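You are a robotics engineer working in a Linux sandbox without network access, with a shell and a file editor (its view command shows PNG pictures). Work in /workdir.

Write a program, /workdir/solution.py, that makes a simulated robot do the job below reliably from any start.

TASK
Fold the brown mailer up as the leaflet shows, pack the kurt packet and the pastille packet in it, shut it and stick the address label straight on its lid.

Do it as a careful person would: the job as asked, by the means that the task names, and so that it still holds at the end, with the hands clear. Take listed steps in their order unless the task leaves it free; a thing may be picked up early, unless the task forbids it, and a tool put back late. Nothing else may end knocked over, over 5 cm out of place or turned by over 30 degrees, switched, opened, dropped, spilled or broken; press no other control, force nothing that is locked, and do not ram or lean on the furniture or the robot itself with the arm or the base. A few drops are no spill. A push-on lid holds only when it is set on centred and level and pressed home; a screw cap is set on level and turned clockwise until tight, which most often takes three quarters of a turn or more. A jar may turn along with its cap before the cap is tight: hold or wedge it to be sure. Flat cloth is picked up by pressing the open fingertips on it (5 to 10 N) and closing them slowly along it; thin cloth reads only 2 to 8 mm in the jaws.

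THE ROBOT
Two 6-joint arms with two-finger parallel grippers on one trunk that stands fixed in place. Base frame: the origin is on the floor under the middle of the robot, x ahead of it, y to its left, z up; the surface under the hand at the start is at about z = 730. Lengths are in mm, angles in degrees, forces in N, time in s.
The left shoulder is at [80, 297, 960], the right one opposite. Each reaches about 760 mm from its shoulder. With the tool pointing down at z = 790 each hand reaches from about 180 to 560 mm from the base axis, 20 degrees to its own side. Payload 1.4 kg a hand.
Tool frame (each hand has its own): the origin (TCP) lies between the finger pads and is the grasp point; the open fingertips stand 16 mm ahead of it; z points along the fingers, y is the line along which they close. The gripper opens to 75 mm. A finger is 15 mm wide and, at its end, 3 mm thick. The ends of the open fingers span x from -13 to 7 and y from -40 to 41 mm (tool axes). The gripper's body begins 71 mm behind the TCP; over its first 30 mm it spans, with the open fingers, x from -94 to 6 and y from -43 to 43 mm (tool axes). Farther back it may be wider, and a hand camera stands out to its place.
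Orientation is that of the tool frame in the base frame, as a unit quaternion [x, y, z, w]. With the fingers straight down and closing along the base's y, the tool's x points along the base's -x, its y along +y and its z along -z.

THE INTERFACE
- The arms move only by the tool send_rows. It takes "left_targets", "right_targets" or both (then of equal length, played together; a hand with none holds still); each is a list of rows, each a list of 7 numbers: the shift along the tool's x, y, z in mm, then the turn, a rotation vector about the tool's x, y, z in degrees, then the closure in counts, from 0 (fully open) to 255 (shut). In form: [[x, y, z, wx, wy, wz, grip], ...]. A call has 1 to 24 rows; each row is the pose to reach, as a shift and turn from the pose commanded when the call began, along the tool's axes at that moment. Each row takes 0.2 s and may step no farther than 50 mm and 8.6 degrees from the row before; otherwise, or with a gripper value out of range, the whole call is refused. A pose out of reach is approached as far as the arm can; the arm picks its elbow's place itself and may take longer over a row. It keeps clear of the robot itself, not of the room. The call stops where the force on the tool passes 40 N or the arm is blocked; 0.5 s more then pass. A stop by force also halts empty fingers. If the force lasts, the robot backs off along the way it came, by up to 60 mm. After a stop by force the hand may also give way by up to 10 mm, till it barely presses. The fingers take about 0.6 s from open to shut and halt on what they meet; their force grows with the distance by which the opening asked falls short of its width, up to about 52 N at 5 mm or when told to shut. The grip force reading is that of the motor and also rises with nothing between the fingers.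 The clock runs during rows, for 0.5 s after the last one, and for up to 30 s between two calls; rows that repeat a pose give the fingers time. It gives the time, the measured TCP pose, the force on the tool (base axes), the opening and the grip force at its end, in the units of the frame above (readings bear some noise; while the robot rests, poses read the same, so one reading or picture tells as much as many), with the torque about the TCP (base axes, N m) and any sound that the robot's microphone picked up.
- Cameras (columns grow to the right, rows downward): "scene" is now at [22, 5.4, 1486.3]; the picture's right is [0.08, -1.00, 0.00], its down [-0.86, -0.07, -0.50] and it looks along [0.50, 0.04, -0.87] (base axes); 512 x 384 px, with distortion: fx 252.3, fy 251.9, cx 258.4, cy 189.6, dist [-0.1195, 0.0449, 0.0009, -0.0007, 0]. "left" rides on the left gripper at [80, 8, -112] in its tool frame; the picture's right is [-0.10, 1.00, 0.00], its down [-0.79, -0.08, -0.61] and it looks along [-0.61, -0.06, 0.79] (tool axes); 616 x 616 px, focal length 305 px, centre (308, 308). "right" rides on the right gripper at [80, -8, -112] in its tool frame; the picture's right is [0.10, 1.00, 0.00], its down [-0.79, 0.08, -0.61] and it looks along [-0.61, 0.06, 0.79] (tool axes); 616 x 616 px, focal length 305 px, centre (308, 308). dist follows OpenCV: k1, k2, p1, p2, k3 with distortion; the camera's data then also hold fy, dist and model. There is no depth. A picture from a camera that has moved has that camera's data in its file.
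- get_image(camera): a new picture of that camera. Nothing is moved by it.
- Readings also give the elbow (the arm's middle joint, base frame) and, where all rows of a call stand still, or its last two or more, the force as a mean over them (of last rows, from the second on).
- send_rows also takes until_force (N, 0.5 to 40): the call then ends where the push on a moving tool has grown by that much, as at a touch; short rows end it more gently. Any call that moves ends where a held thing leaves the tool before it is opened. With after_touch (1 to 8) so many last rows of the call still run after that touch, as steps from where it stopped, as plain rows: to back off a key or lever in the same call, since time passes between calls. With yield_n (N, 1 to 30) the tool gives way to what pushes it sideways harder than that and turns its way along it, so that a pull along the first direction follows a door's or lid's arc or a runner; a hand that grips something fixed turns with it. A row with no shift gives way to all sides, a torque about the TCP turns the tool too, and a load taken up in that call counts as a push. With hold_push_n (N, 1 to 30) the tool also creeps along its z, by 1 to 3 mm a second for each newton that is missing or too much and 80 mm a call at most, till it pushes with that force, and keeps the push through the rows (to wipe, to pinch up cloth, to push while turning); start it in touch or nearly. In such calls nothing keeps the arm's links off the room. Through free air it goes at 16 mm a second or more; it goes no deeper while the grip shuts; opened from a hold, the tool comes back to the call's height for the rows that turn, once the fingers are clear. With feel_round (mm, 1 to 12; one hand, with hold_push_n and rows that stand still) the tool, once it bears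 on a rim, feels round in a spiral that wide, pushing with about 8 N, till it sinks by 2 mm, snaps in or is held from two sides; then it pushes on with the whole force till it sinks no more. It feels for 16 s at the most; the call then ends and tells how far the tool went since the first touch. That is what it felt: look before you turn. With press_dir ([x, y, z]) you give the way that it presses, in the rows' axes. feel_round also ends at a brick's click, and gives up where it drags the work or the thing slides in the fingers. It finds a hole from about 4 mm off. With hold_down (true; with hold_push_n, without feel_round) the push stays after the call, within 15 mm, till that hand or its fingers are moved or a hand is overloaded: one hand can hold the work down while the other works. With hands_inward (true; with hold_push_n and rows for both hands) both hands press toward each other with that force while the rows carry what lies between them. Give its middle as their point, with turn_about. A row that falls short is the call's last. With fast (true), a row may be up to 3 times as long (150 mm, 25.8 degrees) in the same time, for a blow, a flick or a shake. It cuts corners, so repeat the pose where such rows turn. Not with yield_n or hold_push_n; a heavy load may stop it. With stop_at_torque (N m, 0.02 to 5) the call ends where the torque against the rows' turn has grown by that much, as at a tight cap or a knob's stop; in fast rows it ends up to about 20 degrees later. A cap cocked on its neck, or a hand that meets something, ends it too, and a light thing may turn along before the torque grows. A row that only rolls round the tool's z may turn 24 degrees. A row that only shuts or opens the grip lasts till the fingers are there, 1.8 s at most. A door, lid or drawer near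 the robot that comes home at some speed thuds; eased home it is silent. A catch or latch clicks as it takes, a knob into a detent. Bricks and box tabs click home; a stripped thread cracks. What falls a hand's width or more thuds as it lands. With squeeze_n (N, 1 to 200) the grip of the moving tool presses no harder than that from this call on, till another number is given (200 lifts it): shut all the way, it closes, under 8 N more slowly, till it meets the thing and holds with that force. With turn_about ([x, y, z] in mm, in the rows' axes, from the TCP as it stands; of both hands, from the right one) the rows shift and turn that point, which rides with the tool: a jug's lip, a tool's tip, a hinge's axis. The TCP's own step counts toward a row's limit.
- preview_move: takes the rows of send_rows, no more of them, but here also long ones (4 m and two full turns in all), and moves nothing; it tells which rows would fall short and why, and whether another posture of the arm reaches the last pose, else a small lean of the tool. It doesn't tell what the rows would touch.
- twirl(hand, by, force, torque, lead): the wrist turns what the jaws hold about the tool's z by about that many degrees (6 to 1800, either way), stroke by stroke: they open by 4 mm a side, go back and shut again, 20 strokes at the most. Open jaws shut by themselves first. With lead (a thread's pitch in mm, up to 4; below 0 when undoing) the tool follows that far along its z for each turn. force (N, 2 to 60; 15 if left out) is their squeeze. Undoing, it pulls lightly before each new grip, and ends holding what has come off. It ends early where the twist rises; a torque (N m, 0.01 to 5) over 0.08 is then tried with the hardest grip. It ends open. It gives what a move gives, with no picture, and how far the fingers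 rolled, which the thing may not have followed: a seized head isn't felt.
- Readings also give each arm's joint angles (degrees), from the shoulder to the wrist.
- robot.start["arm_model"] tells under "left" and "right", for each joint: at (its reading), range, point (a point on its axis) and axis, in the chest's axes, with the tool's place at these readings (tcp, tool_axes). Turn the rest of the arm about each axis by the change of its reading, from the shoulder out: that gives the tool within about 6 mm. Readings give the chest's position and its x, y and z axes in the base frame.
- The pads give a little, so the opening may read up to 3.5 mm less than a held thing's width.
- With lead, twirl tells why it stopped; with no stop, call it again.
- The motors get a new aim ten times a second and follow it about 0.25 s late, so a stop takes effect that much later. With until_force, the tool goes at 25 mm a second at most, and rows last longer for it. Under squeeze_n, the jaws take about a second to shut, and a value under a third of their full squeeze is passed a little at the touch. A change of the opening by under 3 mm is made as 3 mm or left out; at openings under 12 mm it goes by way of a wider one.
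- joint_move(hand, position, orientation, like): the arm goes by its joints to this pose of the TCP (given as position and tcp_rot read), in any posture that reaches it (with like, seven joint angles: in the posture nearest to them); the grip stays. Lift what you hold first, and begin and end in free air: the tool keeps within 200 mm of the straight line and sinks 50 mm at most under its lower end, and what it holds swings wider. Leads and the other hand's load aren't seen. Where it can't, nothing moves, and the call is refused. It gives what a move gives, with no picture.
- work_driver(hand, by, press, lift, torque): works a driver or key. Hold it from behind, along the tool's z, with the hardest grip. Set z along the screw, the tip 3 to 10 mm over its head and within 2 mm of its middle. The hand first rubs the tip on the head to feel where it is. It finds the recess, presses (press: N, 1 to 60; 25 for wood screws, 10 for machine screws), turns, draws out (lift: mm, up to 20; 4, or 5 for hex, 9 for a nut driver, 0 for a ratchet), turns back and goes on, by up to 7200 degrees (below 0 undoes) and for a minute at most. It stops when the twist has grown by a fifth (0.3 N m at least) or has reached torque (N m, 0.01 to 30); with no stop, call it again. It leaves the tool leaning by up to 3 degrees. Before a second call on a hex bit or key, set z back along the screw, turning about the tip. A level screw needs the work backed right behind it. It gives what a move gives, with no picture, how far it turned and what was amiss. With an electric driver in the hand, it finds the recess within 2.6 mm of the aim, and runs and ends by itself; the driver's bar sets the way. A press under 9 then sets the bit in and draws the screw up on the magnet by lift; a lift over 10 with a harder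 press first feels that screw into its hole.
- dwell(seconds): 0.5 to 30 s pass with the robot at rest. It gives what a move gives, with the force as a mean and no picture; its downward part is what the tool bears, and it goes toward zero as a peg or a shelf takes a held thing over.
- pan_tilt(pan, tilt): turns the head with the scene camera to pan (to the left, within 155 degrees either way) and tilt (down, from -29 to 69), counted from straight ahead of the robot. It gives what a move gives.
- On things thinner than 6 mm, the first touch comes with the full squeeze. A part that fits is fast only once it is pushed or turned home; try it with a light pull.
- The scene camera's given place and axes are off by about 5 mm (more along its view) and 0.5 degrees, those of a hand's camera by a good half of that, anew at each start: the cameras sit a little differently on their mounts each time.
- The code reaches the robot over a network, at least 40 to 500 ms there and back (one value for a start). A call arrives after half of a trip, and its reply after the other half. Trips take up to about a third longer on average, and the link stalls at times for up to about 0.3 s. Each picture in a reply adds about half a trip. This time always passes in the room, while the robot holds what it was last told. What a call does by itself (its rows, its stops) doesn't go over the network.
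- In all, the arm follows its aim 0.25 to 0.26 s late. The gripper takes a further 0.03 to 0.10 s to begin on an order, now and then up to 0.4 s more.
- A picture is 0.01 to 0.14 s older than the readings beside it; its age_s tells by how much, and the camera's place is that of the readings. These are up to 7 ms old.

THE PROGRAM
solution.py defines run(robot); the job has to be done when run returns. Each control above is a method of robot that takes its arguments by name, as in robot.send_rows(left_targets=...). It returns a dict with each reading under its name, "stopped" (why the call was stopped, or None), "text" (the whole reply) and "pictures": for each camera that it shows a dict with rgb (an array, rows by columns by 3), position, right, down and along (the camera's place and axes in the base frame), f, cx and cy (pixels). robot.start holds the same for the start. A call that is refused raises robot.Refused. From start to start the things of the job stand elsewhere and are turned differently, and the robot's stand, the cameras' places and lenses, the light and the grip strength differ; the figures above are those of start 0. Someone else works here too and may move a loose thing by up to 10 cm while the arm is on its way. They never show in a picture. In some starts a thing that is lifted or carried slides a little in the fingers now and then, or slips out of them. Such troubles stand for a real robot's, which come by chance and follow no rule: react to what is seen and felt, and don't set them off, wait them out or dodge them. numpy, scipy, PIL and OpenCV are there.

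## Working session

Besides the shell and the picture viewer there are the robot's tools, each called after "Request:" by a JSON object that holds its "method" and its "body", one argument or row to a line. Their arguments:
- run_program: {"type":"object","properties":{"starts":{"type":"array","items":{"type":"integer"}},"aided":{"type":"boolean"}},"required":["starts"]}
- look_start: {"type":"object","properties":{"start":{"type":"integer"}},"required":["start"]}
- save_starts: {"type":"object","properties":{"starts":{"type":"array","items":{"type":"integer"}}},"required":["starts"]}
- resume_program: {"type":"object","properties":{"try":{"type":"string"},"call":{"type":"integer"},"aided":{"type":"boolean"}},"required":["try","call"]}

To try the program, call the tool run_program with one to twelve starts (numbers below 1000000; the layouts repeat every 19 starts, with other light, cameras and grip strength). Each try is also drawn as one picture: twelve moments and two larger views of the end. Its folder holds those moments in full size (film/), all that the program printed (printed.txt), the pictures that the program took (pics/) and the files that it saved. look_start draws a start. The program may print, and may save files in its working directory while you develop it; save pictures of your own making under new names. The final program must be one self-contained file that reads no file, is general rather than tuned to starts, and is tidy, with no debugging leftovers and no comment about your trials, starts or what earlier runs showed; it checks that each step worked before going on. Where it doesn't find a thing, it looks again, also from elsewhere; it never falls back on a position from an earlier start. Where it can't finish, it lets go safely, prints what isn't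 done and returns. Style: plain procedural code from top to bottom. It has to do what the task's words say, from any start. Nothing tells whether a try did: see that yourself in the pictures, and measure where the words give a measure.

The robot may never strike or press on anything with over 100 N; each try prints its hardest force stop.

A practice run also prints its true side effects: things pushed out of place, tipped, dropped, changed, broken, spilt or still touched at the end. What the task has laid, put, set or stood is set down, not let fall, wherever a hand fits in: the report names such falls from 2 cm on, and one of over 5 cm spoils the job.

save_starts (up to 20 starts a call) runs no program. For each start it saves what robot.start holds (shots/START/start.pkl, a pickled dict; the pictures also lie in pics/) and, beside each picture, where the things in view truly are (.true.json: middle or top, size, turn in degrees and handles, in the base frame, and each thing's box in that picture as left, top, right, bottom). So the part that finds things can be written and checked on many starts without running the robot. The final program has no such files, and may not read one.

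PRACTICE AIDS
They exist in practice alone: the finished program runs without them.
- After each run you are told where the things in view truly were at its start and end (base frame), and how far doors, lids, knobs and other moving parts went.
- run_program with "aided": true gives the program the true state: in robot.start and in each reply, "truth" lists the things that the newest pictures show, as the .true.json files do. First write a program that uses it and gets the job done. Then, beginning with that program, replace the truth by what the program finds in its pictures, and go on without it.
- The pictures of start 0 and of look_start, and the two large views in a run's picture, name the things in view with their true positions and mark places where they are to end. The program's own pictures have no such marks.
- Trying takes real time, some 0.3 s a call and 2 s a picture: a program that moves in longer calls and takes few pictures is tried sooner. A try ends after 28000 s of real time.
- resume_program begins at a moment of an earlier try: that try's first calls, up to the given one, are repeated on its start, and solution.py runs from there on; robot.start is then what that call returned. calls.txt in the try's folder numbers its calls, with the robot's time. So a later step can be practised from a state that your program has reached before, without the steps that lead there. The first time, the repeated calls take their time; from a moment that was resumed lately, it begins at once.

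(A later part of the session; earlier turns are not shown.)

```bash
cd /workdir; ls; ls src; wc -l src/*; cat exp.py
```

```text
__pycache__
ck
exp.py
exp_steps.py
exp_sweep.py
exp_trial.py
geo.py
kin.py
lg.sh
lib0.py
lib1.py
mk.sh
mont.py
pics
plot.py
runs
shots
solution.py
src
start0
v
vis.py
a_arm.py
b_model.py
c_see.py
d_calib.py
dev.py
e_things.py
f_drag.py
g_fold.py
  395 src/a_arm.py
   84 src/b_model.py
  149 src/c_see.py
  136 src/d_calib.py
  108 src/dev.py
   96 src/e_things.py
  240 src/f_drag.py
  328 src/g_fold.py
 1536 total
P4={'x':4,'y':4,'yaw':2}
def chk(spread,**least):
    move({h:stay(h,hold=1) for h in SIDE});look({**P4,**spread});t=true_box()
    for n,v in least.items():
        if t[n.replace('_',' ')]<v: raise GiveUp('truth says '+n)
def s_stand(): stand_lid_up();chk({'back':12,'lid':6,'tuck':3},back=28)
def s_back(): raise_back();chk({'back':12,'lid':4,'tuck':2},back=40)
def s_front(): raise_front();chk({'back':4,'lid':4},front=55)
MOVED={'x':12,'y':12,'yaw':6,'back':5}
def s_carry(): carry_round();chk(MOVED)
def s_shift(): slide_to('right',S.place_for['left']);S.box.update(front=70,lid=0);chk(MOVED)
def ears(h): S.only='^[FB]|e'+h[0].upper();fold_ears(h);S.box.update(front=59,back=36);chk({},**{h+'_front_ear':75,h+'_back_ear':75})
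def side(h):
    S.only='^[FB]|'+h[0].upper()
    raise_side(h)
    chk({'x':8,'y':8},**{h+'_outer':25})
def s_roll(h): S.only='^[FB]|'+h[0].upper();roll_over(h);chk({})
def s_lock(h): S.forces=1;S.only='^[oit]'+h[0].upper();lock_tabs(h);chk({})
STEPS=[('ready',get_ready),('lift',lift_lid_end),('front',s_front),('stand',s_stand),('back',s_back),('carry',s_carry),('earsR',lambda:ears('right')),('sideR',lambda:side('right')),
 ('shift',s_shift),('earsL',lambda:ears('left')),('sideL',lambda:side('left')),('hold',lambda:hold_ends('right')),('rollL',lambda:s_roll('left'))]
TRACE={'sideR':8,'rollL':3}
STOP={}
def work():
    for k,(name,f) in enumerate(STEPS):
        if k<getattr(S,'stage',0): continue
        S.trace=TRACE.get(name,0);S.only=None
        f();S.stage=k+1;checkpoint(name);say('   ',str(angles()).replace("'",'').replace(': ',''))
        if STOP.get(start_no())==name: return
def run(robot):
    begin(robot);restore(robot)
    try: work()
    except GiveUp as e: say('GAVE UP',e)
```

```bash
cd /workdir; cat src/g_fold.py
```

```text
# ---------------------------------------------------------------- creasing

NUDGED = {'x': 5, 'y': 5, 'yaw': 2.5}


def pin(p, R, load=10):
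    """Holds the mailer down with shut fingertips."""
    p = touching(p, R)
    return [way(p + 10 * UP, R), way(p + 3 * UP, R), way(p, R, -load / 2 * UP), way(p, R, -load * UP, hold=1)]


def unpin(h, rise=15):
    at_rest = stay(h, force=(0, 0, 0))
    return [stay(h, force=S.arm[h].force / 2), at_rest, way(at_rest.p + 12 * UP, at_rest.R), way(at_rest.p + rise * UP, at_rest.R, step=45)]


def outward(name):
    return along(*PANELS[name].out)


def finger(R, out, opening):
    """The inner corner of the end of the finger on that side."""
    return vec(4.5, np.sign(R[:, 1] @ out) * opening / 2, 16)


def swung(name, edge, angle, reach=1.0, under=0.0):
    """A point of a panel, a share of the way from its crease to the given edge, with the panel at this angle."""
    panel, edge = PANELS[name], vec(*edge, CARD / 2)
    p = edge - panel.out * ((edge - panel.crease) @ panel.out) * (1 - reach) - under * UP
    return on_panel(name, p, **{name: angle})


def pry_tuck(x, press):
    """Raises the tuck's edge by friction, far enough for it to stay off the table; False if the finger lost the edge."""
    out, held, holding = outward('tuck'), at(0, 20, CARD), slanted(outward('front'), 35, 12)
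    R, start = slanted(out, 12), at(x, 308, 0.5)
    fly({'left': route('left', start + 7 * out + 22 * UP, R, opening=45, point=finger(R, out, 45), over=TABLE + 100),
         'right': route('right', held + 24 * UP, holding, opening=0, over=TABLE + 100)})
    against = pin(held, holding, 12)
    move({'left': [way(start + 7 * out + z * UP, R) for z in (10, 4)] + [way(start + 7 * out, R, -3 * UP, hold=2)], 'right': against})
    floor = np.clip(where('left')[2] - start[2], -5, 5) * UP
    acting = [way(start + floor + gap * out, R, -press * UP - push * out)
              for gap, push in ((4, 2), (2, 3.5), (0, 4.5), (0, 5.5), (0, 6.3), (0, 7), (0, 7.5), (0, 8), (0, 8), (0, 8))]

    def edge(lid):
        return on_panel('tuck', (x, 308, 1), back=min(lid, 9), lid=lid, tuck=min(lid / 4, 4)) + floor

    for a in (0, 0, 0.15, 0.3, 0.6, 1, 1.4, 2, 2.7, 3.5, 4.5, 5.5, 6.5, 7.7, 9, 11, 13, 15, 17, 19, 21, 23, 24, 24):
        radial = unit(edge(a) - on_panel('lid', (x, 127, 1), back=min(a, 9)))
        acting.append(way(edge(a), R, -8 * radial + min(1.3, a / 6) * np.cross(along(1, 0, 0), radial)))
    move({'left': acting, 'right': [way(against[-1].p, holding, -12 * UP + max(0, -w.force @ out - 2.5) * out) for w in acting]})
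    overrun = (edge(24) - where('left')) @ radial;say('  overrun',overrun.round())
    move({'left': [way(edge(18), R, -4 * radial), way(edge(12), R, -1 * radial), way(edge(7) + 8 * out, R), way(edge(6) + 30 * out, R)],
          'right': [way(against[-1].p, holding, -12 * UP + push * out) for push in (1, 0)]})
    return overrun < 20


def break_back():
    """Gets a finger under the raised tuck and lifts it till the back wall's crease gives."""
    out = outward('tuck')
    R = slanted(out, 45, 10)
    ways = [way(at(0, 335, 35), R, opening=75, point=finger(R, out, 75), swing=8), way(at(0, 325, 14), R), way(at(0, 318, 7), R, hold=1),
            way(at(0, 285, 7), R, step=12)]
    for a in (8, 14, 20, 27, 34, 41, 48, 48, 36, 24, 14):
        ways.append(way(on_panel('tuck', (0, 283, 0), back=a, lid=8, tuck=0), R, 1.2 * UP * (a > 14)))
    move({'left': ways + [way(ways[-1].p + 50 * out, R), way(ways[-1].p + 50 * out + 30 * UP, R, opening=0, point=TIP)]})
    S.box.update(back=11, lid=5)


def tuck_height():
    move({'right': unpin('right', 60), 'left': stay('left')})
    look({**NUDGED, 'back': 6, 'lid': 4, 'tuck': 2})
    return on_panel('tuck', (0, 308, 0))[2] - TABLE


def lift_lid_end():
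    for x, press in ((0, 1.8), (-25, 2.6), (25, 1.3), (0, 2.2), (-25, 3.2), (25, 1.8)):
        S.box.update(back=0, lid=0, tuck=0)
        try:
            if not pry_tuck(x, press):
                if tuck_height() < 12:
                    continue
                move({'right': pin(at(0, 20, CARD), stay('right').R, 12)})
            break_back()
        except Stopped:
            recover()
            continue
        if tuck_height() > 28:
            return
    raise GiveUp('the lid could not be lifted off the table')


def beside(h, name, edge, backward):
    """The route that lays an open finger next to a flat panel's edge."""
    out = outward(name)
    R, p = slanted(out, 45, backward), swung(name, edge, 0) + 14 * out + (5.5 + backward / 6) * UP
    return route(h, p + 20 * UP, R, opening=75, point=finger(R, out, 75), over=TABLE + 100) + [way(p + 6 * UP, R), way(p, R)]


def slip_under(h, name, far=34):
    now = stay(h)
    move({h: way(now.p - far * outward(name), now.R, step=12, hold=1)})


def felt_angle(h, name):
    """The angle round a panel's crease at which the fingertip stands."""
    panel = PANELS[name]
    p = apply(inverse(frames(S.box)[panel.parent]), where(h)) - panel.crease
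    return np.degrees(np.arctan2(p[2], p @ panel.out))


def raise_front():
    """Tips the blank by pressing its lid down, gets a finger under the front wall and bends it over."""
    out, edge, holding = outward('front'), (30, -126.3), slanted(outward('back'), 35, 12)
    fly({'left': route('left', on_panel('lid', (0, 215, 30)), holding, opening=0, over=TABLE + 130), 'right': beside('right', 'front', edge, 10)})
    move({'left': [way(at(0, 215, 25), holding, step=15)] + pin(at(0, 215, CARD), holding, 4)})
    slip_under('right', 'front')
    move({'left': unpin('left', 25) + [way(at(0, 205, 90), holding, step=20), way(at(30, 8, 60), holding, step=45), way(at(30, 8, 25), holding)]
          + pin(at(30, 8, CARD), holding, 14)})
    R = stay('right').R

    def at_angle(a, push):
        return way(swung('front', edge, a, 0.82, 1.5), R, frames({**S.box, 'front': a})['front'][:3, 2] * push)

    ways = [way(stay('right').p, R, 1.75 * (UP - out), opening=w, point=finger(R, out, w)) for w in (59, 42, 26)]
    ways += [at_angle(a, push) for a, push in ((22, 4.2), (30, 5.6), (40, 7), (50, 7))]
    for push in (7, 9, 11):
        move({'right': ways + [at_angle(55, push)] * 2})
        ways = [];say('  felt',felt_angle('right', 'front').round())
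        if felt_angle('right', 'front') > 58:
            break
    ways = [at_angle(a, np.interp(a, (90, 135), (4.5, 7))) for a in (70, 81, 92, 103, 114, 125, 136, 136, 136)]
    ways += [at_angle(a, push) for a, push in ((120, 2.8), (104, 0.7), (88, 0), (72, 0), (58, 0))]
    move({'right': ways + [way(ways[-1].p + 30 * (out + UP), R), way(ways[-1].p + 30 * out + 70 * UP, R)]})
    move({'left': unpin('left', 90)})
    S.box['front'] = 68


def stand_lid_up():
    """Pinches the tuck and swings lid and back wall up together, keeping them taut."""
    out, start = outward('back'), dict(S.box)
    held, holding = at(0, 10, CARD), slanted(-out, 22, 12)

    def on_tuck(back, y=274.0, push=0.0, pull=0.0, **more):
        left = np.interp(back, (start['back'], 60), (1, 0))
        bends = {'back': back, 'lid': start['lid'] * left - 4 * (1 - left), 'tuck': start['tuck'] * left}
        T = frames({**S.box, **bends})['tuck']
        R = slanted(out, min(66, 90 - sum(bends.values())), np.interp(S.box['y'], (-10, 90), (20, 42)))
        return way(apply(T, (-5, y, CARD / 2)), R, push * T[:3, 2] + pull * T[:3, 1], swing=8.3, step=45, **more)

    first = on_tuck(start['back'], 335)
    fly({'left': route('left', first.p, first.R, opening=60, over=TABLE + 150),
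         'right': route('right', held + 24 * UP, holding, opening=0, over=TABLE + 100)})
    ways = [on_tuck(start['back'], 305), on_tuck(start['back'], hold=1), on_tuck(start['back'], opening=0, hold=3)]
    move({'left': ways, 'right': pin(held, holding, 14)})
    ways = [on_tuck(a, push=1.8, pull=np.interp(a, (45, 70), (3.5, 0))) for a in np.r_[start['back'] + 2, np.arange(start['back'] + 6, 98, 7), 98]]
    ways += [on_tuck(a) for a in (90, 78, 66, 56)]
    move({'left': ways + [on_tuck(52, opening=60, hold=2), on_tuck(52, 310), on_tuck(52, 345)]})
    move({'right': unpin('right', 60)})
    S.box.update(back=45, lid=0, tuck=0)


def raise_back():
    """Bends the back wall far over with shut fingertips, so that it stays well up."""
    out, start = outward('back'), S.box['back']
    backward = np.interp(S.box['y'], (-10, 90), (20, 36))
    R, held, holding = slanted(out, 63, backward), at(0, -18, CARD), slanted(-out, 18, 12)

    def behind(back, push=0.0):
        T = frames({**S.box, 'back': back})['back']
        return way(apply(T, (0, 114, -4)), slanted(out, np.interp(back, (55, 90), (63, 52)), backward), push * T[:3, 2], step=45)

    fly({'left': [way(at(0, 320, 170), stay('left').R, opening=0, step=45), way(at(0, 300, 70), R, step=45, swing=14), way(at(0, 220, 30), R, step=45)],
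         'right': route('right', held + 24 * UP, holding, opening=0)})
    ways = [way(at(0, 180, 20), R), way(at(0, 150, 16), R), way(at(0, 130, 16), R), way(at(0, 113, 18), R)]
    ways += [behind(a, np.interp(a, (start, 110, 126), (1, 4.2, 7.5))) for a in np.r_[np.linspace(start + 4, 126, 9), 126, 126]]
    ways += [behind(a, push) for a, push in ((112, 3), (95, 1), (75, 0), (55, 0))]
    against = pin(held, holding, 14)
    against += [way(against[-1].p, holding, against[-1].force + max(0, -w.force @ out - 3) * out) for w in ways[4:]]
    move({'left': ways + [way(at(0, 170, 60), R), way(at(0, 290, 150), R, step=45)], 'right': against})
    move({'right': unpin('right', 90)})
    S.box.update(back=55, lid=0)


def ready(h):
    """The route to a place beside the mailer from which the hand's camera sees it."""
    return route(h, at(200 * ACROSS[h], -30, 150), slanted(outward(h + ' outer'), 20, 5), over=TABLE + 130)


def front_grip(h, place=None, angle=85, x=35):
    """Where a hand pinches the upright front wall with the mailer at this place."""
    box = {**S.box, **dict(zip(PLACE, place_of(S.box) if place is None else place)), 'front': angle}
    return apply(frames(box)['front'], (x * ACROSS[h], -104, CARD / 2)), rz(box['yaw']) @ rx(85 - angle) @ rz(90 - 90 * SIDE[h]) @ ry(-23) @ DOWN


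def take_front(h, others, **grip):
    p, R = front_grip(h, **grip)
    start = p + 10 * outward('front')
    fly({h: route(h, start + 45 * UP, R, opening=60, over=TABLE + 135), **others})
    move({h: [way(start + 15 * UP, R), way(start, R, hold=1), way(p, R, opening=0, hold=3)]})


def leave_front(h, p, spring=6):
    R, aside = stay(h).R, p + spring * outward('front')
    return [way(p, R), way(aside, R, opening=50, hold=2), way(aside - 60 * R[:, 2], R)]


def slide_to(h, goal):
    """Takes the mailer by its front wall and slides it to another place."""
    take_front(h, {OTHER[h]: ready(OTHER[h])} if abs(wrap(goal[2] - S.box['yaw'])) < 30 else {})
    path = best_path(outline(S.box), place_of(S.box), goal)
    length = max(abs(path[-1, 2] - path[0, 2]) / 6, np.linalg.norm(path[-1, :2] - path[0, :2]) / 20)
    places = [[np.interp(t, np.linspace(0, 1, len(path)), c) for c in path.T] for t in eased(length, 1)]
    move({h: [way(*front_grip(h, place), step=45, swing=8.3) for place in places + places[-1:]]})
    S.box.update(zip(PLACE, goal))
    move({h: leave_front(h, front_grip(h)[0])})
    fly({h: ready(h) for h in SIDE})


def carry_round():
    """Turns the mailer so that its sides point to the two arms."""
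    R = front_grip('left')[1]
    fly({'right': rest('right'), 'left': [way(at(0, 290, 150), stay('left').R), way(at(-20, 280, 255), R, step=45, swing=14),
                                          way(at(-35, 170, 255), R, step=60), way(at(-35, -40, 130), R, step=70)]})
    slide_to('left', S.place_for['right'])


def pushing(p, R, way_on):
    """Where the shut fingertips are when their end touches p on its way in this direction."""
    return p + 5.5 * R[:, 0] - way_on * (abs(way_on @ R) @ (8, 3, 0))


def ear_ways(h, wall):
    """Ways for shut fingertips that get behind an ear and bend it far in; its wall gives as it is pushed."""
    name, out, back = '%s %s ear' % (h, wall), outward(h + ' outer'), wall == 'back'
    ways = []
    for a, push in ((-40, 0), (-24, 0), (-8, 0.3), (8, 1.2), *((a, 2.1) for a in range(22, 62, 13)), *((a, 1.7) for a in range(75, 168, 14)),
                    (168, 2.5), (168, 2.5), (146, 0.5), (121, 0), (96, 0), (71, 0)):
        R = slanted(out, np.interp(a, (20, 90), (45, 30)), np.interp(a, (20, 110), (5, 15) if back else (14, 8)))
        T = frames({**S.box, name: a, wall: S.box[wall] + 8 * push * cos(a)})[name]
        p = apply(T, (ACROSS[h] * np.interp(a, (40, 100), (133, 140)), 93 if back else -93, 0))
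        ways.append(way(pushing(p, R, T[:3, 2]), R, push * T[:3, 2]))
    return ways


def across(h, x, z, y=-10):
    """A point so far out toward this hand's side, and so high."""
    return at(ACROSS[h] * x, y, z)


def fold_ears(h):
    """Bends in the two ears of a side while the other hand holds the base down."""
    other, out = OTHER[h], outward(h + ' outer')
    held, holding = across(h, 15, CARD), slanted(-out, 25, 12)
    for wall in ('front', 'back'):
        ways = ear_ways(h, wall)
        routes = {h: route(h, ways[0].p + 45 * out + 25 * UP, ways[0].R, opening=0, over=TABLE + 120)}
        if wall == 'front':
            routes[other] = route(other, held + 24 * UP, holding, opening=0, over=TABLE + 120)
        fly(routes)
        ways = {h: [way(ways[0].p + 20 * out + 5 * UP, ways[0].R)] + ways + [way(ways[-1].p + 60 * UP + 15 * out, ways[-1].R)]}
        move({**ways, other: pin(held, holding, 14)} if wall == 'front' else ways)
        S.box['%s %s ear' % (h, wall)] = 86
    move({other: unpin(other, 100)})


def raise_side(h):
    """Lifts the mailer by its front wall to get a finger under a side flap, sets it down and bends the flap upright."""
    other, outer, edge, out = OTHER[h], h + ' outer', (ACROSS[h] * 229.3, -10), outward(h + ' outer')
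    take_front(other, {h: beside(h, outer, edge, 28)})
    p, R = front_grip(other)
    move({other: way(p + 42 * UP + 8 * outward('back'), R, step=15)})
    slip_under(h, outer, 28)
    under = stay(h)
    ways = [way(under.p, under.R, opening=w, point=finger(under.R, out, w)) for w in (68, 61, 54, 47, 40, 40, 40, 40)]
    for a, push in ((14, 1), (22, 1.7), *((a, 2) for a in range(32, 93, 10)), (98, 2), (98, 2), (85, 1), (70, 0.3), (55, 0), (40, 0), (28, 0)):
        ways.append(way(swung(outer, edge, a, 0.83, 1.5), under.R, push * (cos(a) * UP - sin(a) * out)))
    move({h: ways + [way(ways[-1].p + 50 * out + 15 * UP, under.R), way(ways[-1].p + 60 * out + 80 * UP, under.R)],
          other: [way(p + z * UP, R) for z in (24, 12, 6, 3, 0)] + [way(p, R, -press * UP) for press in (2, 5, 8)]})
    move({other: [way(p, R, -3 * UP)] + leave_front(other, p)})
    S.box.update({outer: 44, 'front': 68})


def hold_ends(h):
    """Pinches a back ear and bears down on it till the back wall is upright; the fingers then lie on the front ear and keep that wall up too."""
    other, name, start, out = OTHER[h], h + ' back ear', S.box['back'], outward(h + ' outer')

    def on_ear(back, press=0.0, above=0.0, **more):
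        share = np.interp(back, (start, 90), (0, 1))
        p = on_panel(name, (ACROSS[h] * 146, 97, CARD / 2), **{'back': back, name: 88})
        to_crease = unit(np.cross(out, np.cross(at(0, 64, 0) - p, out)))
        return way(p + above * UP, slanted(out, -2, 6 + 52 * share), press * (0.8 * (1 - share) * (to_crease + UP) - UP), **more)

    first = on_ear(start, above=50)
    take_front(other, {h: route(h, first.p, first.R, opening=36, over=TABLE + 120)}, angle=90, x=50)
    move({h: [on_ear(start, above=15), on_ear(start, hold=1), on_ear(start, opening=0, hold=4)], other: stay(other, force=-3 * UP)}, squeeze_n=10)
    move({h: [on_ear(start, 4)] + [on_ear(a, 8) for a in np.linspace(start, 92, 8)] + [on_ear(92, 10, hold=2)]})
    move({h: stay(h, hold=1), other: stay(other)}, squeeze_n=200)
    move({other: leave_front(other, stay(other).p, 0)})
    S.box.update({'front': 88, 'back': 88, name: 90})


def roll_over(h):
    """Pushes a side flap upright and over the ears with one finger, backs its wall with the other and pinches it shut."""
    other, outer, top, inner, out = OTHER[h], h + ' outer', h + ' top', h + ' inner', outward(h + ' outer')

    def straddle(wall, bend, inward, down, clear=0.0):
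        first = min(0.75 * bend, 90)
        T = frames({**S.box, outer: wall, top: first, inner: bend - first})
        outside = apply(T[outer], (ACROSS[h] * 147, -10, -np.interp(bend, (60, 105), (9, 0))))
        inside = apply(T[inner], (ACROSS[h] * np.interp(bend, (50, 110), (203, 210)), -10, -clear))
        span = inside - outside
        R = slanted(out, np.clip(np.degrees(np.arctan2(span[2], -span @ out)), 0, 56) if wall > 80 else 56, 22)
        closing = R[:, 1] * np.sign(-R[:, 1] @ out)
        opening = span @ closing if bend > 40 else np.interp(wall, (50, 88), (30, 62))
        return way(inside - closing * opening / 2, R, -inward * out - down * UP, opening=opening, point=TIP, swing=8.3)

    ways = [straddle(*k) for k in ((30, 0, 0, 0, 8), (44, 0, 0.1, -0.1), (58, 0, 0.6, -0.4), (72, 2, 1.1, -0.4), (84, 4, 1.6, -0.2), (91, 8, 2.6, 0.3),
                                   (92, 20, 3.8, 1.4), (92, 32, 4.3, 2.6), (92, 44, 4, 3.6), (92, 56, 3.3, 4.1), (92, 68, 2.6, 4.1), (91, 80, 2, 4),
                                   (91, 92, 1.7, 4), (90, 104, 1.4, 4.5), (90, 116, 1.2, 5.8), (90, 126, 1, 7), (90, 134, 1, 7.5),
                                   (90, 142, 1, 7.5), (90, 150, 1, 7), (90, 162, 1.2, 5), (90, 174, 1.5, 3))]
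    fly({h: route(h, ways[0].p + 45 * out + 10 * UP, ways[0].R, opening=30, over=TABLE + 150)})
    ways += [way(ways[-1].p, ways[-1].R, -3 * UP, opening=0, hold=2)]
    move({h: ways, other: [stay(other, force=S.arm[other].force - 0.8 * (w.force @ out) * out) for w in ways]})
    move({h: [stay(h, force=(0, 0, 0), opening=24, hold=2), way(ways[-1].p - 70 * ways[-1].R[:, 2], ways[-1].R)]})
    S.box.update({outer: 90, top: 90, inner: 90})
```

```bash
cd /workdir; cat src/a_arm.py src/b_model.py
```

```text
"""Folds the brown mailer, packs the two packets, shuts it and sticks the label on its lid."""
from types import SimpleNamespace

import cv2
import numpy as np
from scipy.ndimage import map_coordinates
from scipy.optimize import least_squares
from scipy.spatial import cKDTree
from scipy.spatial.transform import Rotation as Rot

S = SimpleNamespace()  # what the program knows of the robot and the room
TABLE = 730.0
UP = np.array([0.0, 0.0, 1.0])


class GiveUp(Exception):
    """A step could not be done."""


class Stopped(GiveUp):
    """The robot ended a move by itself."""


# ---------------------------------------------------------------- geometry

def vec(*v):
    return np.array(v, float)


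def unit(v):
    return np.asarray(v, float) / np.linalg.norm(v)


def sin(a):
    return np.sin(np.radians(a))


def cos(a):
    return np.cos(np.radians(a))


def wrap(a, period=360.0):
    return (a + period / 2) % period - period / 2


def rx(a):
    c, s = cos(a), sin(a)
    return np.array([[1, 0, 0], [0, c, -s], [0, s, c]])


def ry(a):
    c, s = cos(a), sin(a)
    return np.array([[c, 0, s], [0, 1, 0], [-s, 0, c]])


def rz(a):
    c, s = cos(a), sin(a)
    return np.array([[c, -s, 0], [s, c, 0], [0, 0, 1]])


def turn(rotvec):
    return Rot.from_rotvec(np.array(rotvec, float), degrees=True).as_matrix()


def turn_of(R):
    return Rot.from_matrix(R).as_rotvec(degrees=True)


def pose(p, R):
    T = np.eye(4)
    T[:3, :3], T[:3, 3] = R, p
    return T


def inverse(T):
    return pose(-T[:3, :3].T @ T[:3, 3], T[:3, :3].T)


def apply(T, P):
    return np.asarray(P, float) @ T[:3, :3].T + T[:3, 3]


def nudge(x, pivot=(0, 0, 0)):
    """A small turn x[:3] about the pivot, then a shift x[3:]."""
    R = turn(x[:3])
    return pose(pivot - R @ pivot + x[3:6], R)


def tool(z, y):
    """The tool's axes with the fingers along z, closing as nearly along y as can be."""
    z = unit(z)
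    y = unit(y - z * (z @ y))
    return np.column_stack([np.cross(y, z), y, z])


def robust_fit(residuals, x, scales, plain):
    """Gauss-Newton steps that discount misses beyond each scale in turn, but for the last few, plain, ones."""
    for scale in scales:
        r = residuals(x)
        J = np.column_stack([(residuals(x + d) - r) / 0.01 for d in 0.01 * np.eye(len(x))])
        step = np.zeros(len(x))
        for _ in range(6):
            weight = 1 / (1 + ((r + J @ step) / scale) ** 2)
            weight[len(r) - plain:] = 1
            step = -np.linalg.solve((J.T * weight) @ J + 1e-9 * np.eye(len(x)), (J.T * weight) @ r)
        x = x + step
    return x


DOWN = tool([0, 0, -1], [0, 1, 0])


# ---------------------------------------------------------------- the arms

SIDE = {'left': 1.0, 'right': -1.0}
OTHER = {'left': 'right', 'right': 'left'}
Q_LOW, Q_HIGH = vec(-148, -88, 22, -88, 2, -118), vec(173, 118, 175, 88, 178, 118)
UPPER_ARM, FOREARM, ELBOW_SET, WRIST = 264.0, 245.0, 60.0, 74.0
HAND = vec(44.2, 0, 166.4)
PLAY = vec(0.35, 1.28, 1.02, 0.95, 0.95, 0.85)  # degrees by which friction holds a joint back
SAG = vec(0, 0.17, 0.22, 0, 0.15, 0)
STIFFNESS = vec(80, 80, 80, 10, 10, 10)  # N m per radian
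FLEX = vec(0.08, 0.08, 0.08, 0.02, 0.02, 0.02)  # the gears give by this much more, unseen by the readings
DROOP = 0.00056  # degrees for each kg mm
TIP, PALM = vec(4.5, 0, 16), vec(6, 0, -71)


def shoulder(h):
    return vec(60, 300 * SIDE[h], 960)


def chain(h, q):
    """The tool's pose as the robot reckons it, and a point on and the direction of each axis."""
    s = SIDE[h]
    R1 = rz(-s * q[0])
    R2 = R1 @ ry(q[1])
    R3 = R2 @ ry(q[2])
    R4 = R3 @ ry(q[3])
    R5 = R4 @ rx(-s * (q[4] - 90))
    R6 = R5 @ rz(-s * q[5])
    P = np.cumsum([shoulder(h), R1[:, 0] * 20, R2[:, 2] * UPPER_ARM, R3 @ [-ELBOW_SET, 0, FOREARM],
                   R4[:, 2] * WRIST, np.zeros(3)], axis=0)
    axes = np.array([-s * UP, R1[:, 1], R1[:, 1], R1[:, 1], -s * R4[:, 0], -s * R5[:, 2]])
    return pose(P[5] + R6 @ HAND, R6), P, axes


def plain_joints(h, T):
    """The joint angles that give this pose by the robot's own reckoning."""
    s, R = SIDE[h], T[:3, :3]
    w = T[:3, 3] - R @ HAND - shoulder(h)
    heading = np.degrees(np.arctan2(w[1], w[0]))
    M = rz(-heading) @ R
    side = -np.degrees(np.arcsin(np.clip(M[1, 2], -1, 1)))
    pitch = np.degrees(np.arctan2(M[0, 2], M[2, 2])) % 360
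    N = (ry(pitch) @ rx(side)).T @ M
    roll = np.degrees(np.arctan2(N[1, 0], N[0, 0]))
    r, z = np.hypot(w[0], w[1]) - 20 - WRIST * sin(pitch), w[2] - WRIST * cos(pitch)
    fore = np.hypot(FOREARM, ELBOW_SET)
    bend = np.arccos(np.clip((r * r + z * z - UPPER_ARM ** 2 - fore ** 2) / (2 * UPPER_ARM * fore), -1, 1))
    q2 = np.degrees(np.arctan2(r, z) - np.arctan2(fore * np.sin(bend), UPPER_ARM + fore * np.cos(bend)))
    q3 = np.degrees(bend + np.arctan2(ELBOW_SET, FOREARM))
    return vec(-s * heading, q2, q3, pitch - q2 - q3, 90 - s * side, -s * roll)


def droop(q):
    """Degrees by which the arm's own weight bends its gears."""
    elbow = UPPER_ARM * sin(q[1])
    wrist = FOREARM * sin(q[1] + q[2]) - ELBOW_SET * cos(q[1] + q[2])
    beyond = 2.1 * wrist + 145 * sin(q[1] + q[2] + q[3])
    return DROOP * vec(0, 3.3 * elbow + beyond, beyond, 0, 0, 0)


def tool_pose(h, q, err=None):
    """Where the tool truly is at these readings; err holds the joints' and the mount's errors."""
    err = S.err[h] if err is None else err
    return nudge(err[6:12], shoulder(h)) @ chain(h, q + droop(q) + err[:6])[0]


def joints_for(h, p, R, point=TIP):
    """The readings at which that point of the tool truly is at p, with the axes R."""
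    err = S.err[h]
    q = plain_joints(h, inverse(nudge(err[6:12], shoulder(h))) @ pose(p - R @ point, R)) - err[:6]
    return q - droop(q - droop(q))


def joint_margin(q):
    return min((q - Q_LOW).min(), (Q_HIGH - q).min())


def joints(h):
    return np.delete(np.array(S.last[h + '_joint angles'], float), 2)


def give(h, arm):
    """Degrees by which each motor has to lead so that the tool bears the wanted force."""
    T, P, axes = chain(h, arm.aim + S.err[h][:6])
    return np.degrees(np.cross(axes, apply(T, arm.point) - P) @ arm.force / 1000 / STIFFNESS)


def true_joints(h):
    return joints(h) - FLEX * give(h, S.arm[h])


def where(h, point=None):
    return apply(tool_pose(h, true_joints(h)), S.arm[h].point if point is None else point)


def width(h):
    return S.last[h + '_gripper_width']


def counts(opening):
    return int(np.clip(round(255 * (1 - opening / 75)), 0, 255))


def balls(h, q, opening):
    """Balls (x, y, z, radius) that stand for the fingers (the first six), the hand and the forearm."""
    T, P, _ = chain(h, q + droop(q) + S.err[h][:6])
    y = opening / 2
    hand = [(x, s * (y + dy), z, r) for x, dy, z, r in ((4, 1, 13, 3), (-5, 3, -8, 11), (-16, 4, -35, 18)) for s in (1, -1)]
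    hand += [(x, 25 * s, -82, 21) for x in (-15, -73) for s in (1, -1)]
    hand += [(-44, 0, -115, 35), (-44, 0, -165, 35), (20, 0, -118, 14), (50, 0, -118, 14), (80, 0, -116, 24)]
    hand = np.array(hand, float)
    arm = [P[4], P[3]] + [P[2] + (P[3] - P[2]) * t for t in (0, 0.25, 0.5, 0.75)]
    middles = apply(nudge(S.err[h][6:12], shoulder(h)), np.vstack([apply(T, hand[:, :3]), arm]))
    return np.column_stack([middles, np.r_[hand[:, 3], [38] * len(arm)]])


def gap_to_block(B, low, high):
    return (np.linalg.norm(np.maximum(np.maximum(low - B[:, :3], B[:, :3] - high), 0), axis=1) - B[:, 3]).min()


def gap_to_stand(h, B):
    column = gap_to_block(B[:-5], shoulder(h) - (0, 0, 100), shoulder(h) + (0, 0, 40)) - 55
    return min(column, gap_to_block(B, vec(-300, -400, 805), vec(168, 400, 897)))


def gap_between(A, B):
    return (np.linalg.norm(A[:, None, :3] - B[None, :, :3], axis=2) - A[:, None, 3] - B[None, :, 3]).min()


def room(h, p, R, opening=0.0, point=TIP, others=None):
    """Millimetres to spare in this pose: to the joints' ends, the robot's stand, the table, other balls."""
    q = joints_for(h, p, R, point)
    B = balls(h, q, opening)
    spare = [4 * (joint_margin(q) - 3), gap_to_stand(h, B) - 20, 2 * ((B[6:, 2] - B[6:, 3]).min() - TABLE - 8)]
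    low = B[B[:, 2] - B[:, 3] < TABLE + 82]
    spare += list(on_map(S.clear, low) - low[:, 3])
    return min(spare if others is None else spare + [gap_between(B, others) - 15])


def lean(heading, angle, roll=0.0):
    """A tool whose top leans by angle toward heading; at roll 0 the camera is on that side too."""
    return rz(heading + 180) @ ry(-angle) @ rz(roll) @ DOWN


def take_readings_as_aim(h):
    arm = S.arm[h]
    arm.aim, arm.lead, arm.trim, arm.force = joints(h), np.zeros(6), np.zeros(6), np.zeros(3)
    arm.sent = chain(h, arm.aim)[0]


def way(p, R, force=(0, 0, 0), opening=None, point=None, step=30.0, swing=6.0, hold=0):
    """A place for a point of the tool, the force to bear there, and mm and degrees a row."""
    return SimpleNamespace(p=np.array(p, float), R=R, force=np.array(force, float), opening=opening,
                           point=point, step=step, swing=swing, hold=hold)


def plan_rows(h, ways):
    """Aims that lead the soft joints by their friction and by the give under the force."""
    arm, rows = SimpleNamespace(**vars(S.arm[h])), []
    for w in ways:
        arm.point = arm.point if w.point is None else np.array(w.point, float)
        arm.opening = arm.opening if w.opening is None else w.opening
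        T = tool_pose(h, arm.aim)
        p0, R0, force0 = apply(T, arm.point), T[:3, :3], arm.force
        swing = turn_of(R0.T @ w.R)
        n = max(1, int(np.ceil(max(np.linalg.norm(w.p - p0) / w.step, np.linalg.norm(swing) / w.swing) - 1e-3)))
        for t in np.minimum(np.arange(1, n + w.hold + 1) / n, 1):
            q = joints_for(h, p0 + (w.p - p0) * t, R0 @ turn(swing * t), arm.point)
            if joint_margin(q) < 0:
                say('beyond reach', h, w.p, q)
            arm.lead = np.clip(arm.lead + 6 * (q - arm.aim), -PLAY, PLAY)
            arm.aim, arm.force = q, force0 + (w.force - force0) * t
            arm.sent = chain(h, np.clip(q + arm.lead + arm.trim - SAG + (1 + FLEX) * give(h, arm), Q_LOW, Q_HIGH))[0]
            rows.append(SimpleNamespace(**vars(arm)))
    return rows


def go(ways, **options):
    """Moves the hands named in ways together; False if the robot stopped on the way."""
    plans = {h: plan_rows(h, w if isinstance(w, list) else [w]) for h, w in ways.items()}
    longest = 3 if options.get('fast') else 1
    rows = [{h: S.arm[h] for h in plans}]
    for i in range(max(map(len, plans.values()))):
        before, after = rows[-1], {h: plan[min(i, len(plan) - 1)] for h, plan in plans.items()}
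        steps = {h: inverse(before[h].sent) @ after[h].sent for h in plans}
        parts = max(max(np.linalg.norm(D[:3, 3]) / 49, np.linalg.norm(turn_of(D[:3, :3])) / 8.4) for D in steps.values())
        parts = max(1, int(np.ceil(parts / longest)))
        for t in np.arange(1, parts + 1) / parts:
            rows.append({h: SimpleNamespace(**vars(after[h])) for h in plans})
            for h, D in steps.items():
                rows[-1][h].sent = before[h].sent @ pose(D[:3, 3] * t, turn(turn_of(D[:3, :3]) * t))
    for i in range(1, len(rows), 24):
        part, targets = rows[i:i + 24], {}
        for h in plans:
            steps = [inverse(S.arm[h].sent) @ row[h].sent for row in part]
            targets[h + '_targets'] = [D[:3, 3].tolist() + turn_of(D[:3, :3]).tolist() + [counts(row[h].opening)]
                                       for D, row in zip(steps, part)]
        heard(S.robot.send_rows(**targets, **options))
        S.arm.update(part[-1])
        if S.last['stopped']:
            for h in plans:
                take_readings_as_aim(h)
                S.unsure.add(h)
            return False
    return True


def stay(h, **changes):
    """A way that keeps the hand's present aim."""
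    arm = S.arm[h]
    T = tool_pose(h, arm.aim)
    return way(apply(T, arm.point), T[:3, :3], **{'force': arm.force, **changes})


def route(h, p, R, opening=None, point=TIP, over=0.0):
    """Long rows through free air: up to the height over, across with each joint turning the short way, down to p."""
    T = tool_pose(h, S.arm[h].aim)
    start, end = (np.r_[v[:2], max(v[2], over)] for v in (apply(T, point), np.array(p, float)))
    q0, q1 = joints_for(h, start, T[:3, :3], point), joints_for(h, end, R, point)
    swing = np.linalg.norm(turn_of(T[:3, :3].T @ R))
    n = 1 + int(np.ceil(max(np.linalg.norm(end - start) / 70, abs(q1 - q0).max() / 15, swing / 14)))
    ways = [way(start, T[:3, :3], point=point, step=45)] if over > apply(T, point)[2] + 1 else []
    for t in np.interp(np.arange(1, n + 1), [0, 1, n - 1, n], [0, 0.5, n - 1.5, n - 1]) / (n - 1) if n > 2 else (0.5, 1):
        ways.append(way(start + (end - start) * t, tool_pose(h, q0 + (q1 - q0) * t)[:3, :3], opening=opening, point=point,
                        step=120, swing=22))
    return ways + [way(p, R, step=35)]


def fly(routes):
    """Takes hands along routes; one of two waits for the other where they would come too close."""
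    if len(routes) == 2:
        bodies = {h: [balls(h, arm.aim, arm.opening) for arm in [S.arm[h]] + plan_rows(h, routes[h])] for h in SIDE}

        def gap(choice):
            late, wait = choice
            A, B = bodies[late][:1] * wait + bodies[late], bodies[OTHER[late]]
            return min(30, *(gap_between(A[min(i, len(A) - 1)], B[min(i, len(B) - 1)]) for i in range(1, max(len(A), len(B))))) - wait / 2

        late, wait = max(((h, wait) for wait in (0, 2, 4, 7, 11) for h in SIDE), key=gap)
        routes = {**routes, late: [stay(late)] * wait + routes[late]}
    if not go(routes, fast=True):
        raise Stopped('an arm met something on its way')


def settle(*hands, within=1.2):
    """Corrects each joint by its reading till hands that touch nothing are at their aims."""
    for _ in range(3):
        off = [h for h in hands if np.linalg.norm(where(h) - stay(h).p) > within]
        for h in off:
            arm = S.arm[h]
            miss = arm.aim - joints(h)
            miss[abs(miss) < 0.14] = 0
            short = miss * arm.lead > 0.95 * abs(miss) * PLAY
            arm.trim = arm.trim + np.clip(miss, -1, 1) * short
            arm.lead = np.where(miss == 0, arm.lead, np.sign(miss) * PLAY)
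        if off:
            go({h: stay(h, hold=1) for h in off})


def anchor(h):
    """After a stop, makes the robot's commanded pose known again; the hand must be in free air."""
    arm = S.arm[h]
    T = chain(h, arm.aim)[0]
    heard(S.robot.joint_move(hand=h, position=T[:3, 3].tolist(), orientation=Rot.from_matrix(T[:3, :3]).as_quat().tolist(),
                             like=np.insert(arm.aim, 2, 0).tolist()))
    arm.sent, arm.lead, arm.trim = T, np.zeros(6), np.zeros(6)
    S.unsure.discard(h)


def heard(reply):
    S.last = reply
    note(reply)


def begin(robot):
    S.robot, S.last, S.unsure = robot, robot.start, set()
    S.err = {'left': np.zeros(18), 'right': np.zeros(18), 'scene': np.zeros(6)}
    S.mount = {h: inverse(pose(S.last[h + '_position'], Rot.from_quat(S.last[h + '_tcp_rot']).as_matrix()))
               @ given_pose(S.last['pictures'][h]) for h in SIDE if 'pictures' in S.last and h in S.last['pictures']}
    S.arm = {h: SimpleNamespace(point=TIP, opening=75.0) for h in SIDE}
    for h in SIDE:
        take_readings_as_aim(h)


# ---------------------------------------------------------------- the mailer's shape
# Its own axes: x to its right, y from the front wall to the lid, origin under the base's middle.

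def arc(x, y, radius, start, end, n):
    return [(x + radius * cos(a), y + radius * sin(a)) for a in np.linspace(start, end, n)]


def blank_panels():
    """For each panel: its parent, a point of its crease, the way it points and its outline when flat."""
    panels = {
        'base': (None, (0, 0), (0, 0), [(-98, -64), (98, -64), (98, 64), (-98, 64)]),
        'front': ('base', (0, -64), (0, -1),
                  [(-95, -64), (-95, -126.3)] + arc(0, -126.3, 11, 180, 0, 5) + [(95, -126.3), (95, -64)]),
        'back': ('base', (0, 64), (0, 1), [(-95, 64), (95, 64), (95, 127), (-95, 127)]),
        'lid': ('back', (0, 127), (0, 1), [(-87, 127), (87, 127), (87, 251.6), (-87, 251.6)]),
        'tuck': ('lid', (0, 251.6), (0, 1),
                 [(-83.3, 251.6), (83.3, 251.6)] + arc(61.3, 286, 22, 0, 90, 4) + arc(-61.3, 286, 22, 90, 180, 4))}
    ear = [(95, 66.5), (152, 67.5), (155.3, 70.5), (155.3, 109), (132, 122.5), (95, 125)]
    wing = [(87, 129), (97, 131), (105, 134.5), (113, 140), (122, 149), (131, 163), (141.3, 181), (141.3, 225.5), (87, 245)]
    inner = [(168.2, -61), (229.3, -58.5), (229.3, -44), (231.5, -43), (231.5, -24.5), (229.3, -23.5)]
    inner += [(x, -y) for x, y in reversed(inner)]
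    for side, s in ACROSS.items():
        for name, parent, crease, outline in (
                ('front ear', 'front', 95, [(x, -y) for x, y in ear]), ('back ear', 'back', 95, ear),
                ('wing', 'lid', 87, wing),
                ('outer', 'base', 98.2, [(98.2, -65.3), (161.2, -65.3), (161.2, 65.3), (98.2, 65.3)]),
                ('top', side + ' outer', 161.2, [(161.2, -61.5), (168.2, -61.5), (168.2, 61.5), (161.2, 61.5)]),
                ('inner', side + ' top', 168.2, inner)):
            panels[side + ' ' + name] = (parent, (s * crease, 0), (s, 0), [(s * x, y) for x, y in outline])
    return {name: SimpleNamespace(parent=parent, crease=vec(*crease, CARD / 2), out=vec(*out, 0), outline=np.array(outline, float))
            for name, (parent, crease, out, outline) in panels.items()}


ACROSS = {'left': -1.0, 'right': 1.0}
CARD = 3.0
PANELS = blank_panels()
PLACE = ('x', 'y', 'yaw')


def frames(box):
    """For each panel, the pose that takes its flat points to where they are in the room."""
    poses = {'base': pose([box['x'], box['y'], TABLE], rz(box['yaw']))}
    for name, panel in PANELS.items():
        if panel.parent:
            R = ry(-panel.out[0] * box[name]) if panel.out[0] else rx(panel.out[1] * box[name])
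            poses[name] = poses[panel.parent] @ pose(panel.crease - R @ panel.crease, R)
    return poses


def on_panel(name, p, **angles):
    return apply(frames({**S.box, **angles})[name], p)


def at(x, y, z):
    return on_panel('base', (x, y, z))


def along(x, y, z):
    return rz(S.box['yaw']) @ vec(x, y, z)


def outline_points():
    """Points along each panel's outline: the panel's number, the point, the outline's direction."""
    rows = []
    for k, panel in enumerate(PANELS.values()):
        for a, b in zip(panel.outline, np.roll(panel.outline, -1, 0)):
            length = np.linalg.norm(b - a)
            if length > 6:
                rows += [(k, *(a + (b - a) * t / length), *((b - a) / length))
                         for t in np.linspace(3, length - 3, max(1, int(length / 5)))]
    rows = np.array(rows)
    return rows[:, 0].astype(int), np.insert(rows[:, 1:3], 2, 0, axis=1), np.insert(rows[:, 3:5], 2, 0, axis=1)


EDGE_PANEL, EDGE_POINT, EDGE_WAY = outline_points()
SLABS = [np.array([np.insert(p.outline, 2, z, axis=1) for z in (0, CARD)]) for p in PANELS.values()]


def placed(box, panel, P):
    """Flat points, each with its panel's number, taken to the room."""
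    T = np.array(list(frames(box).values()))[panel]
    return np.einsum('nij,nj->ni', T[:, :3, :3], P) + T[:, :3, 3]
```

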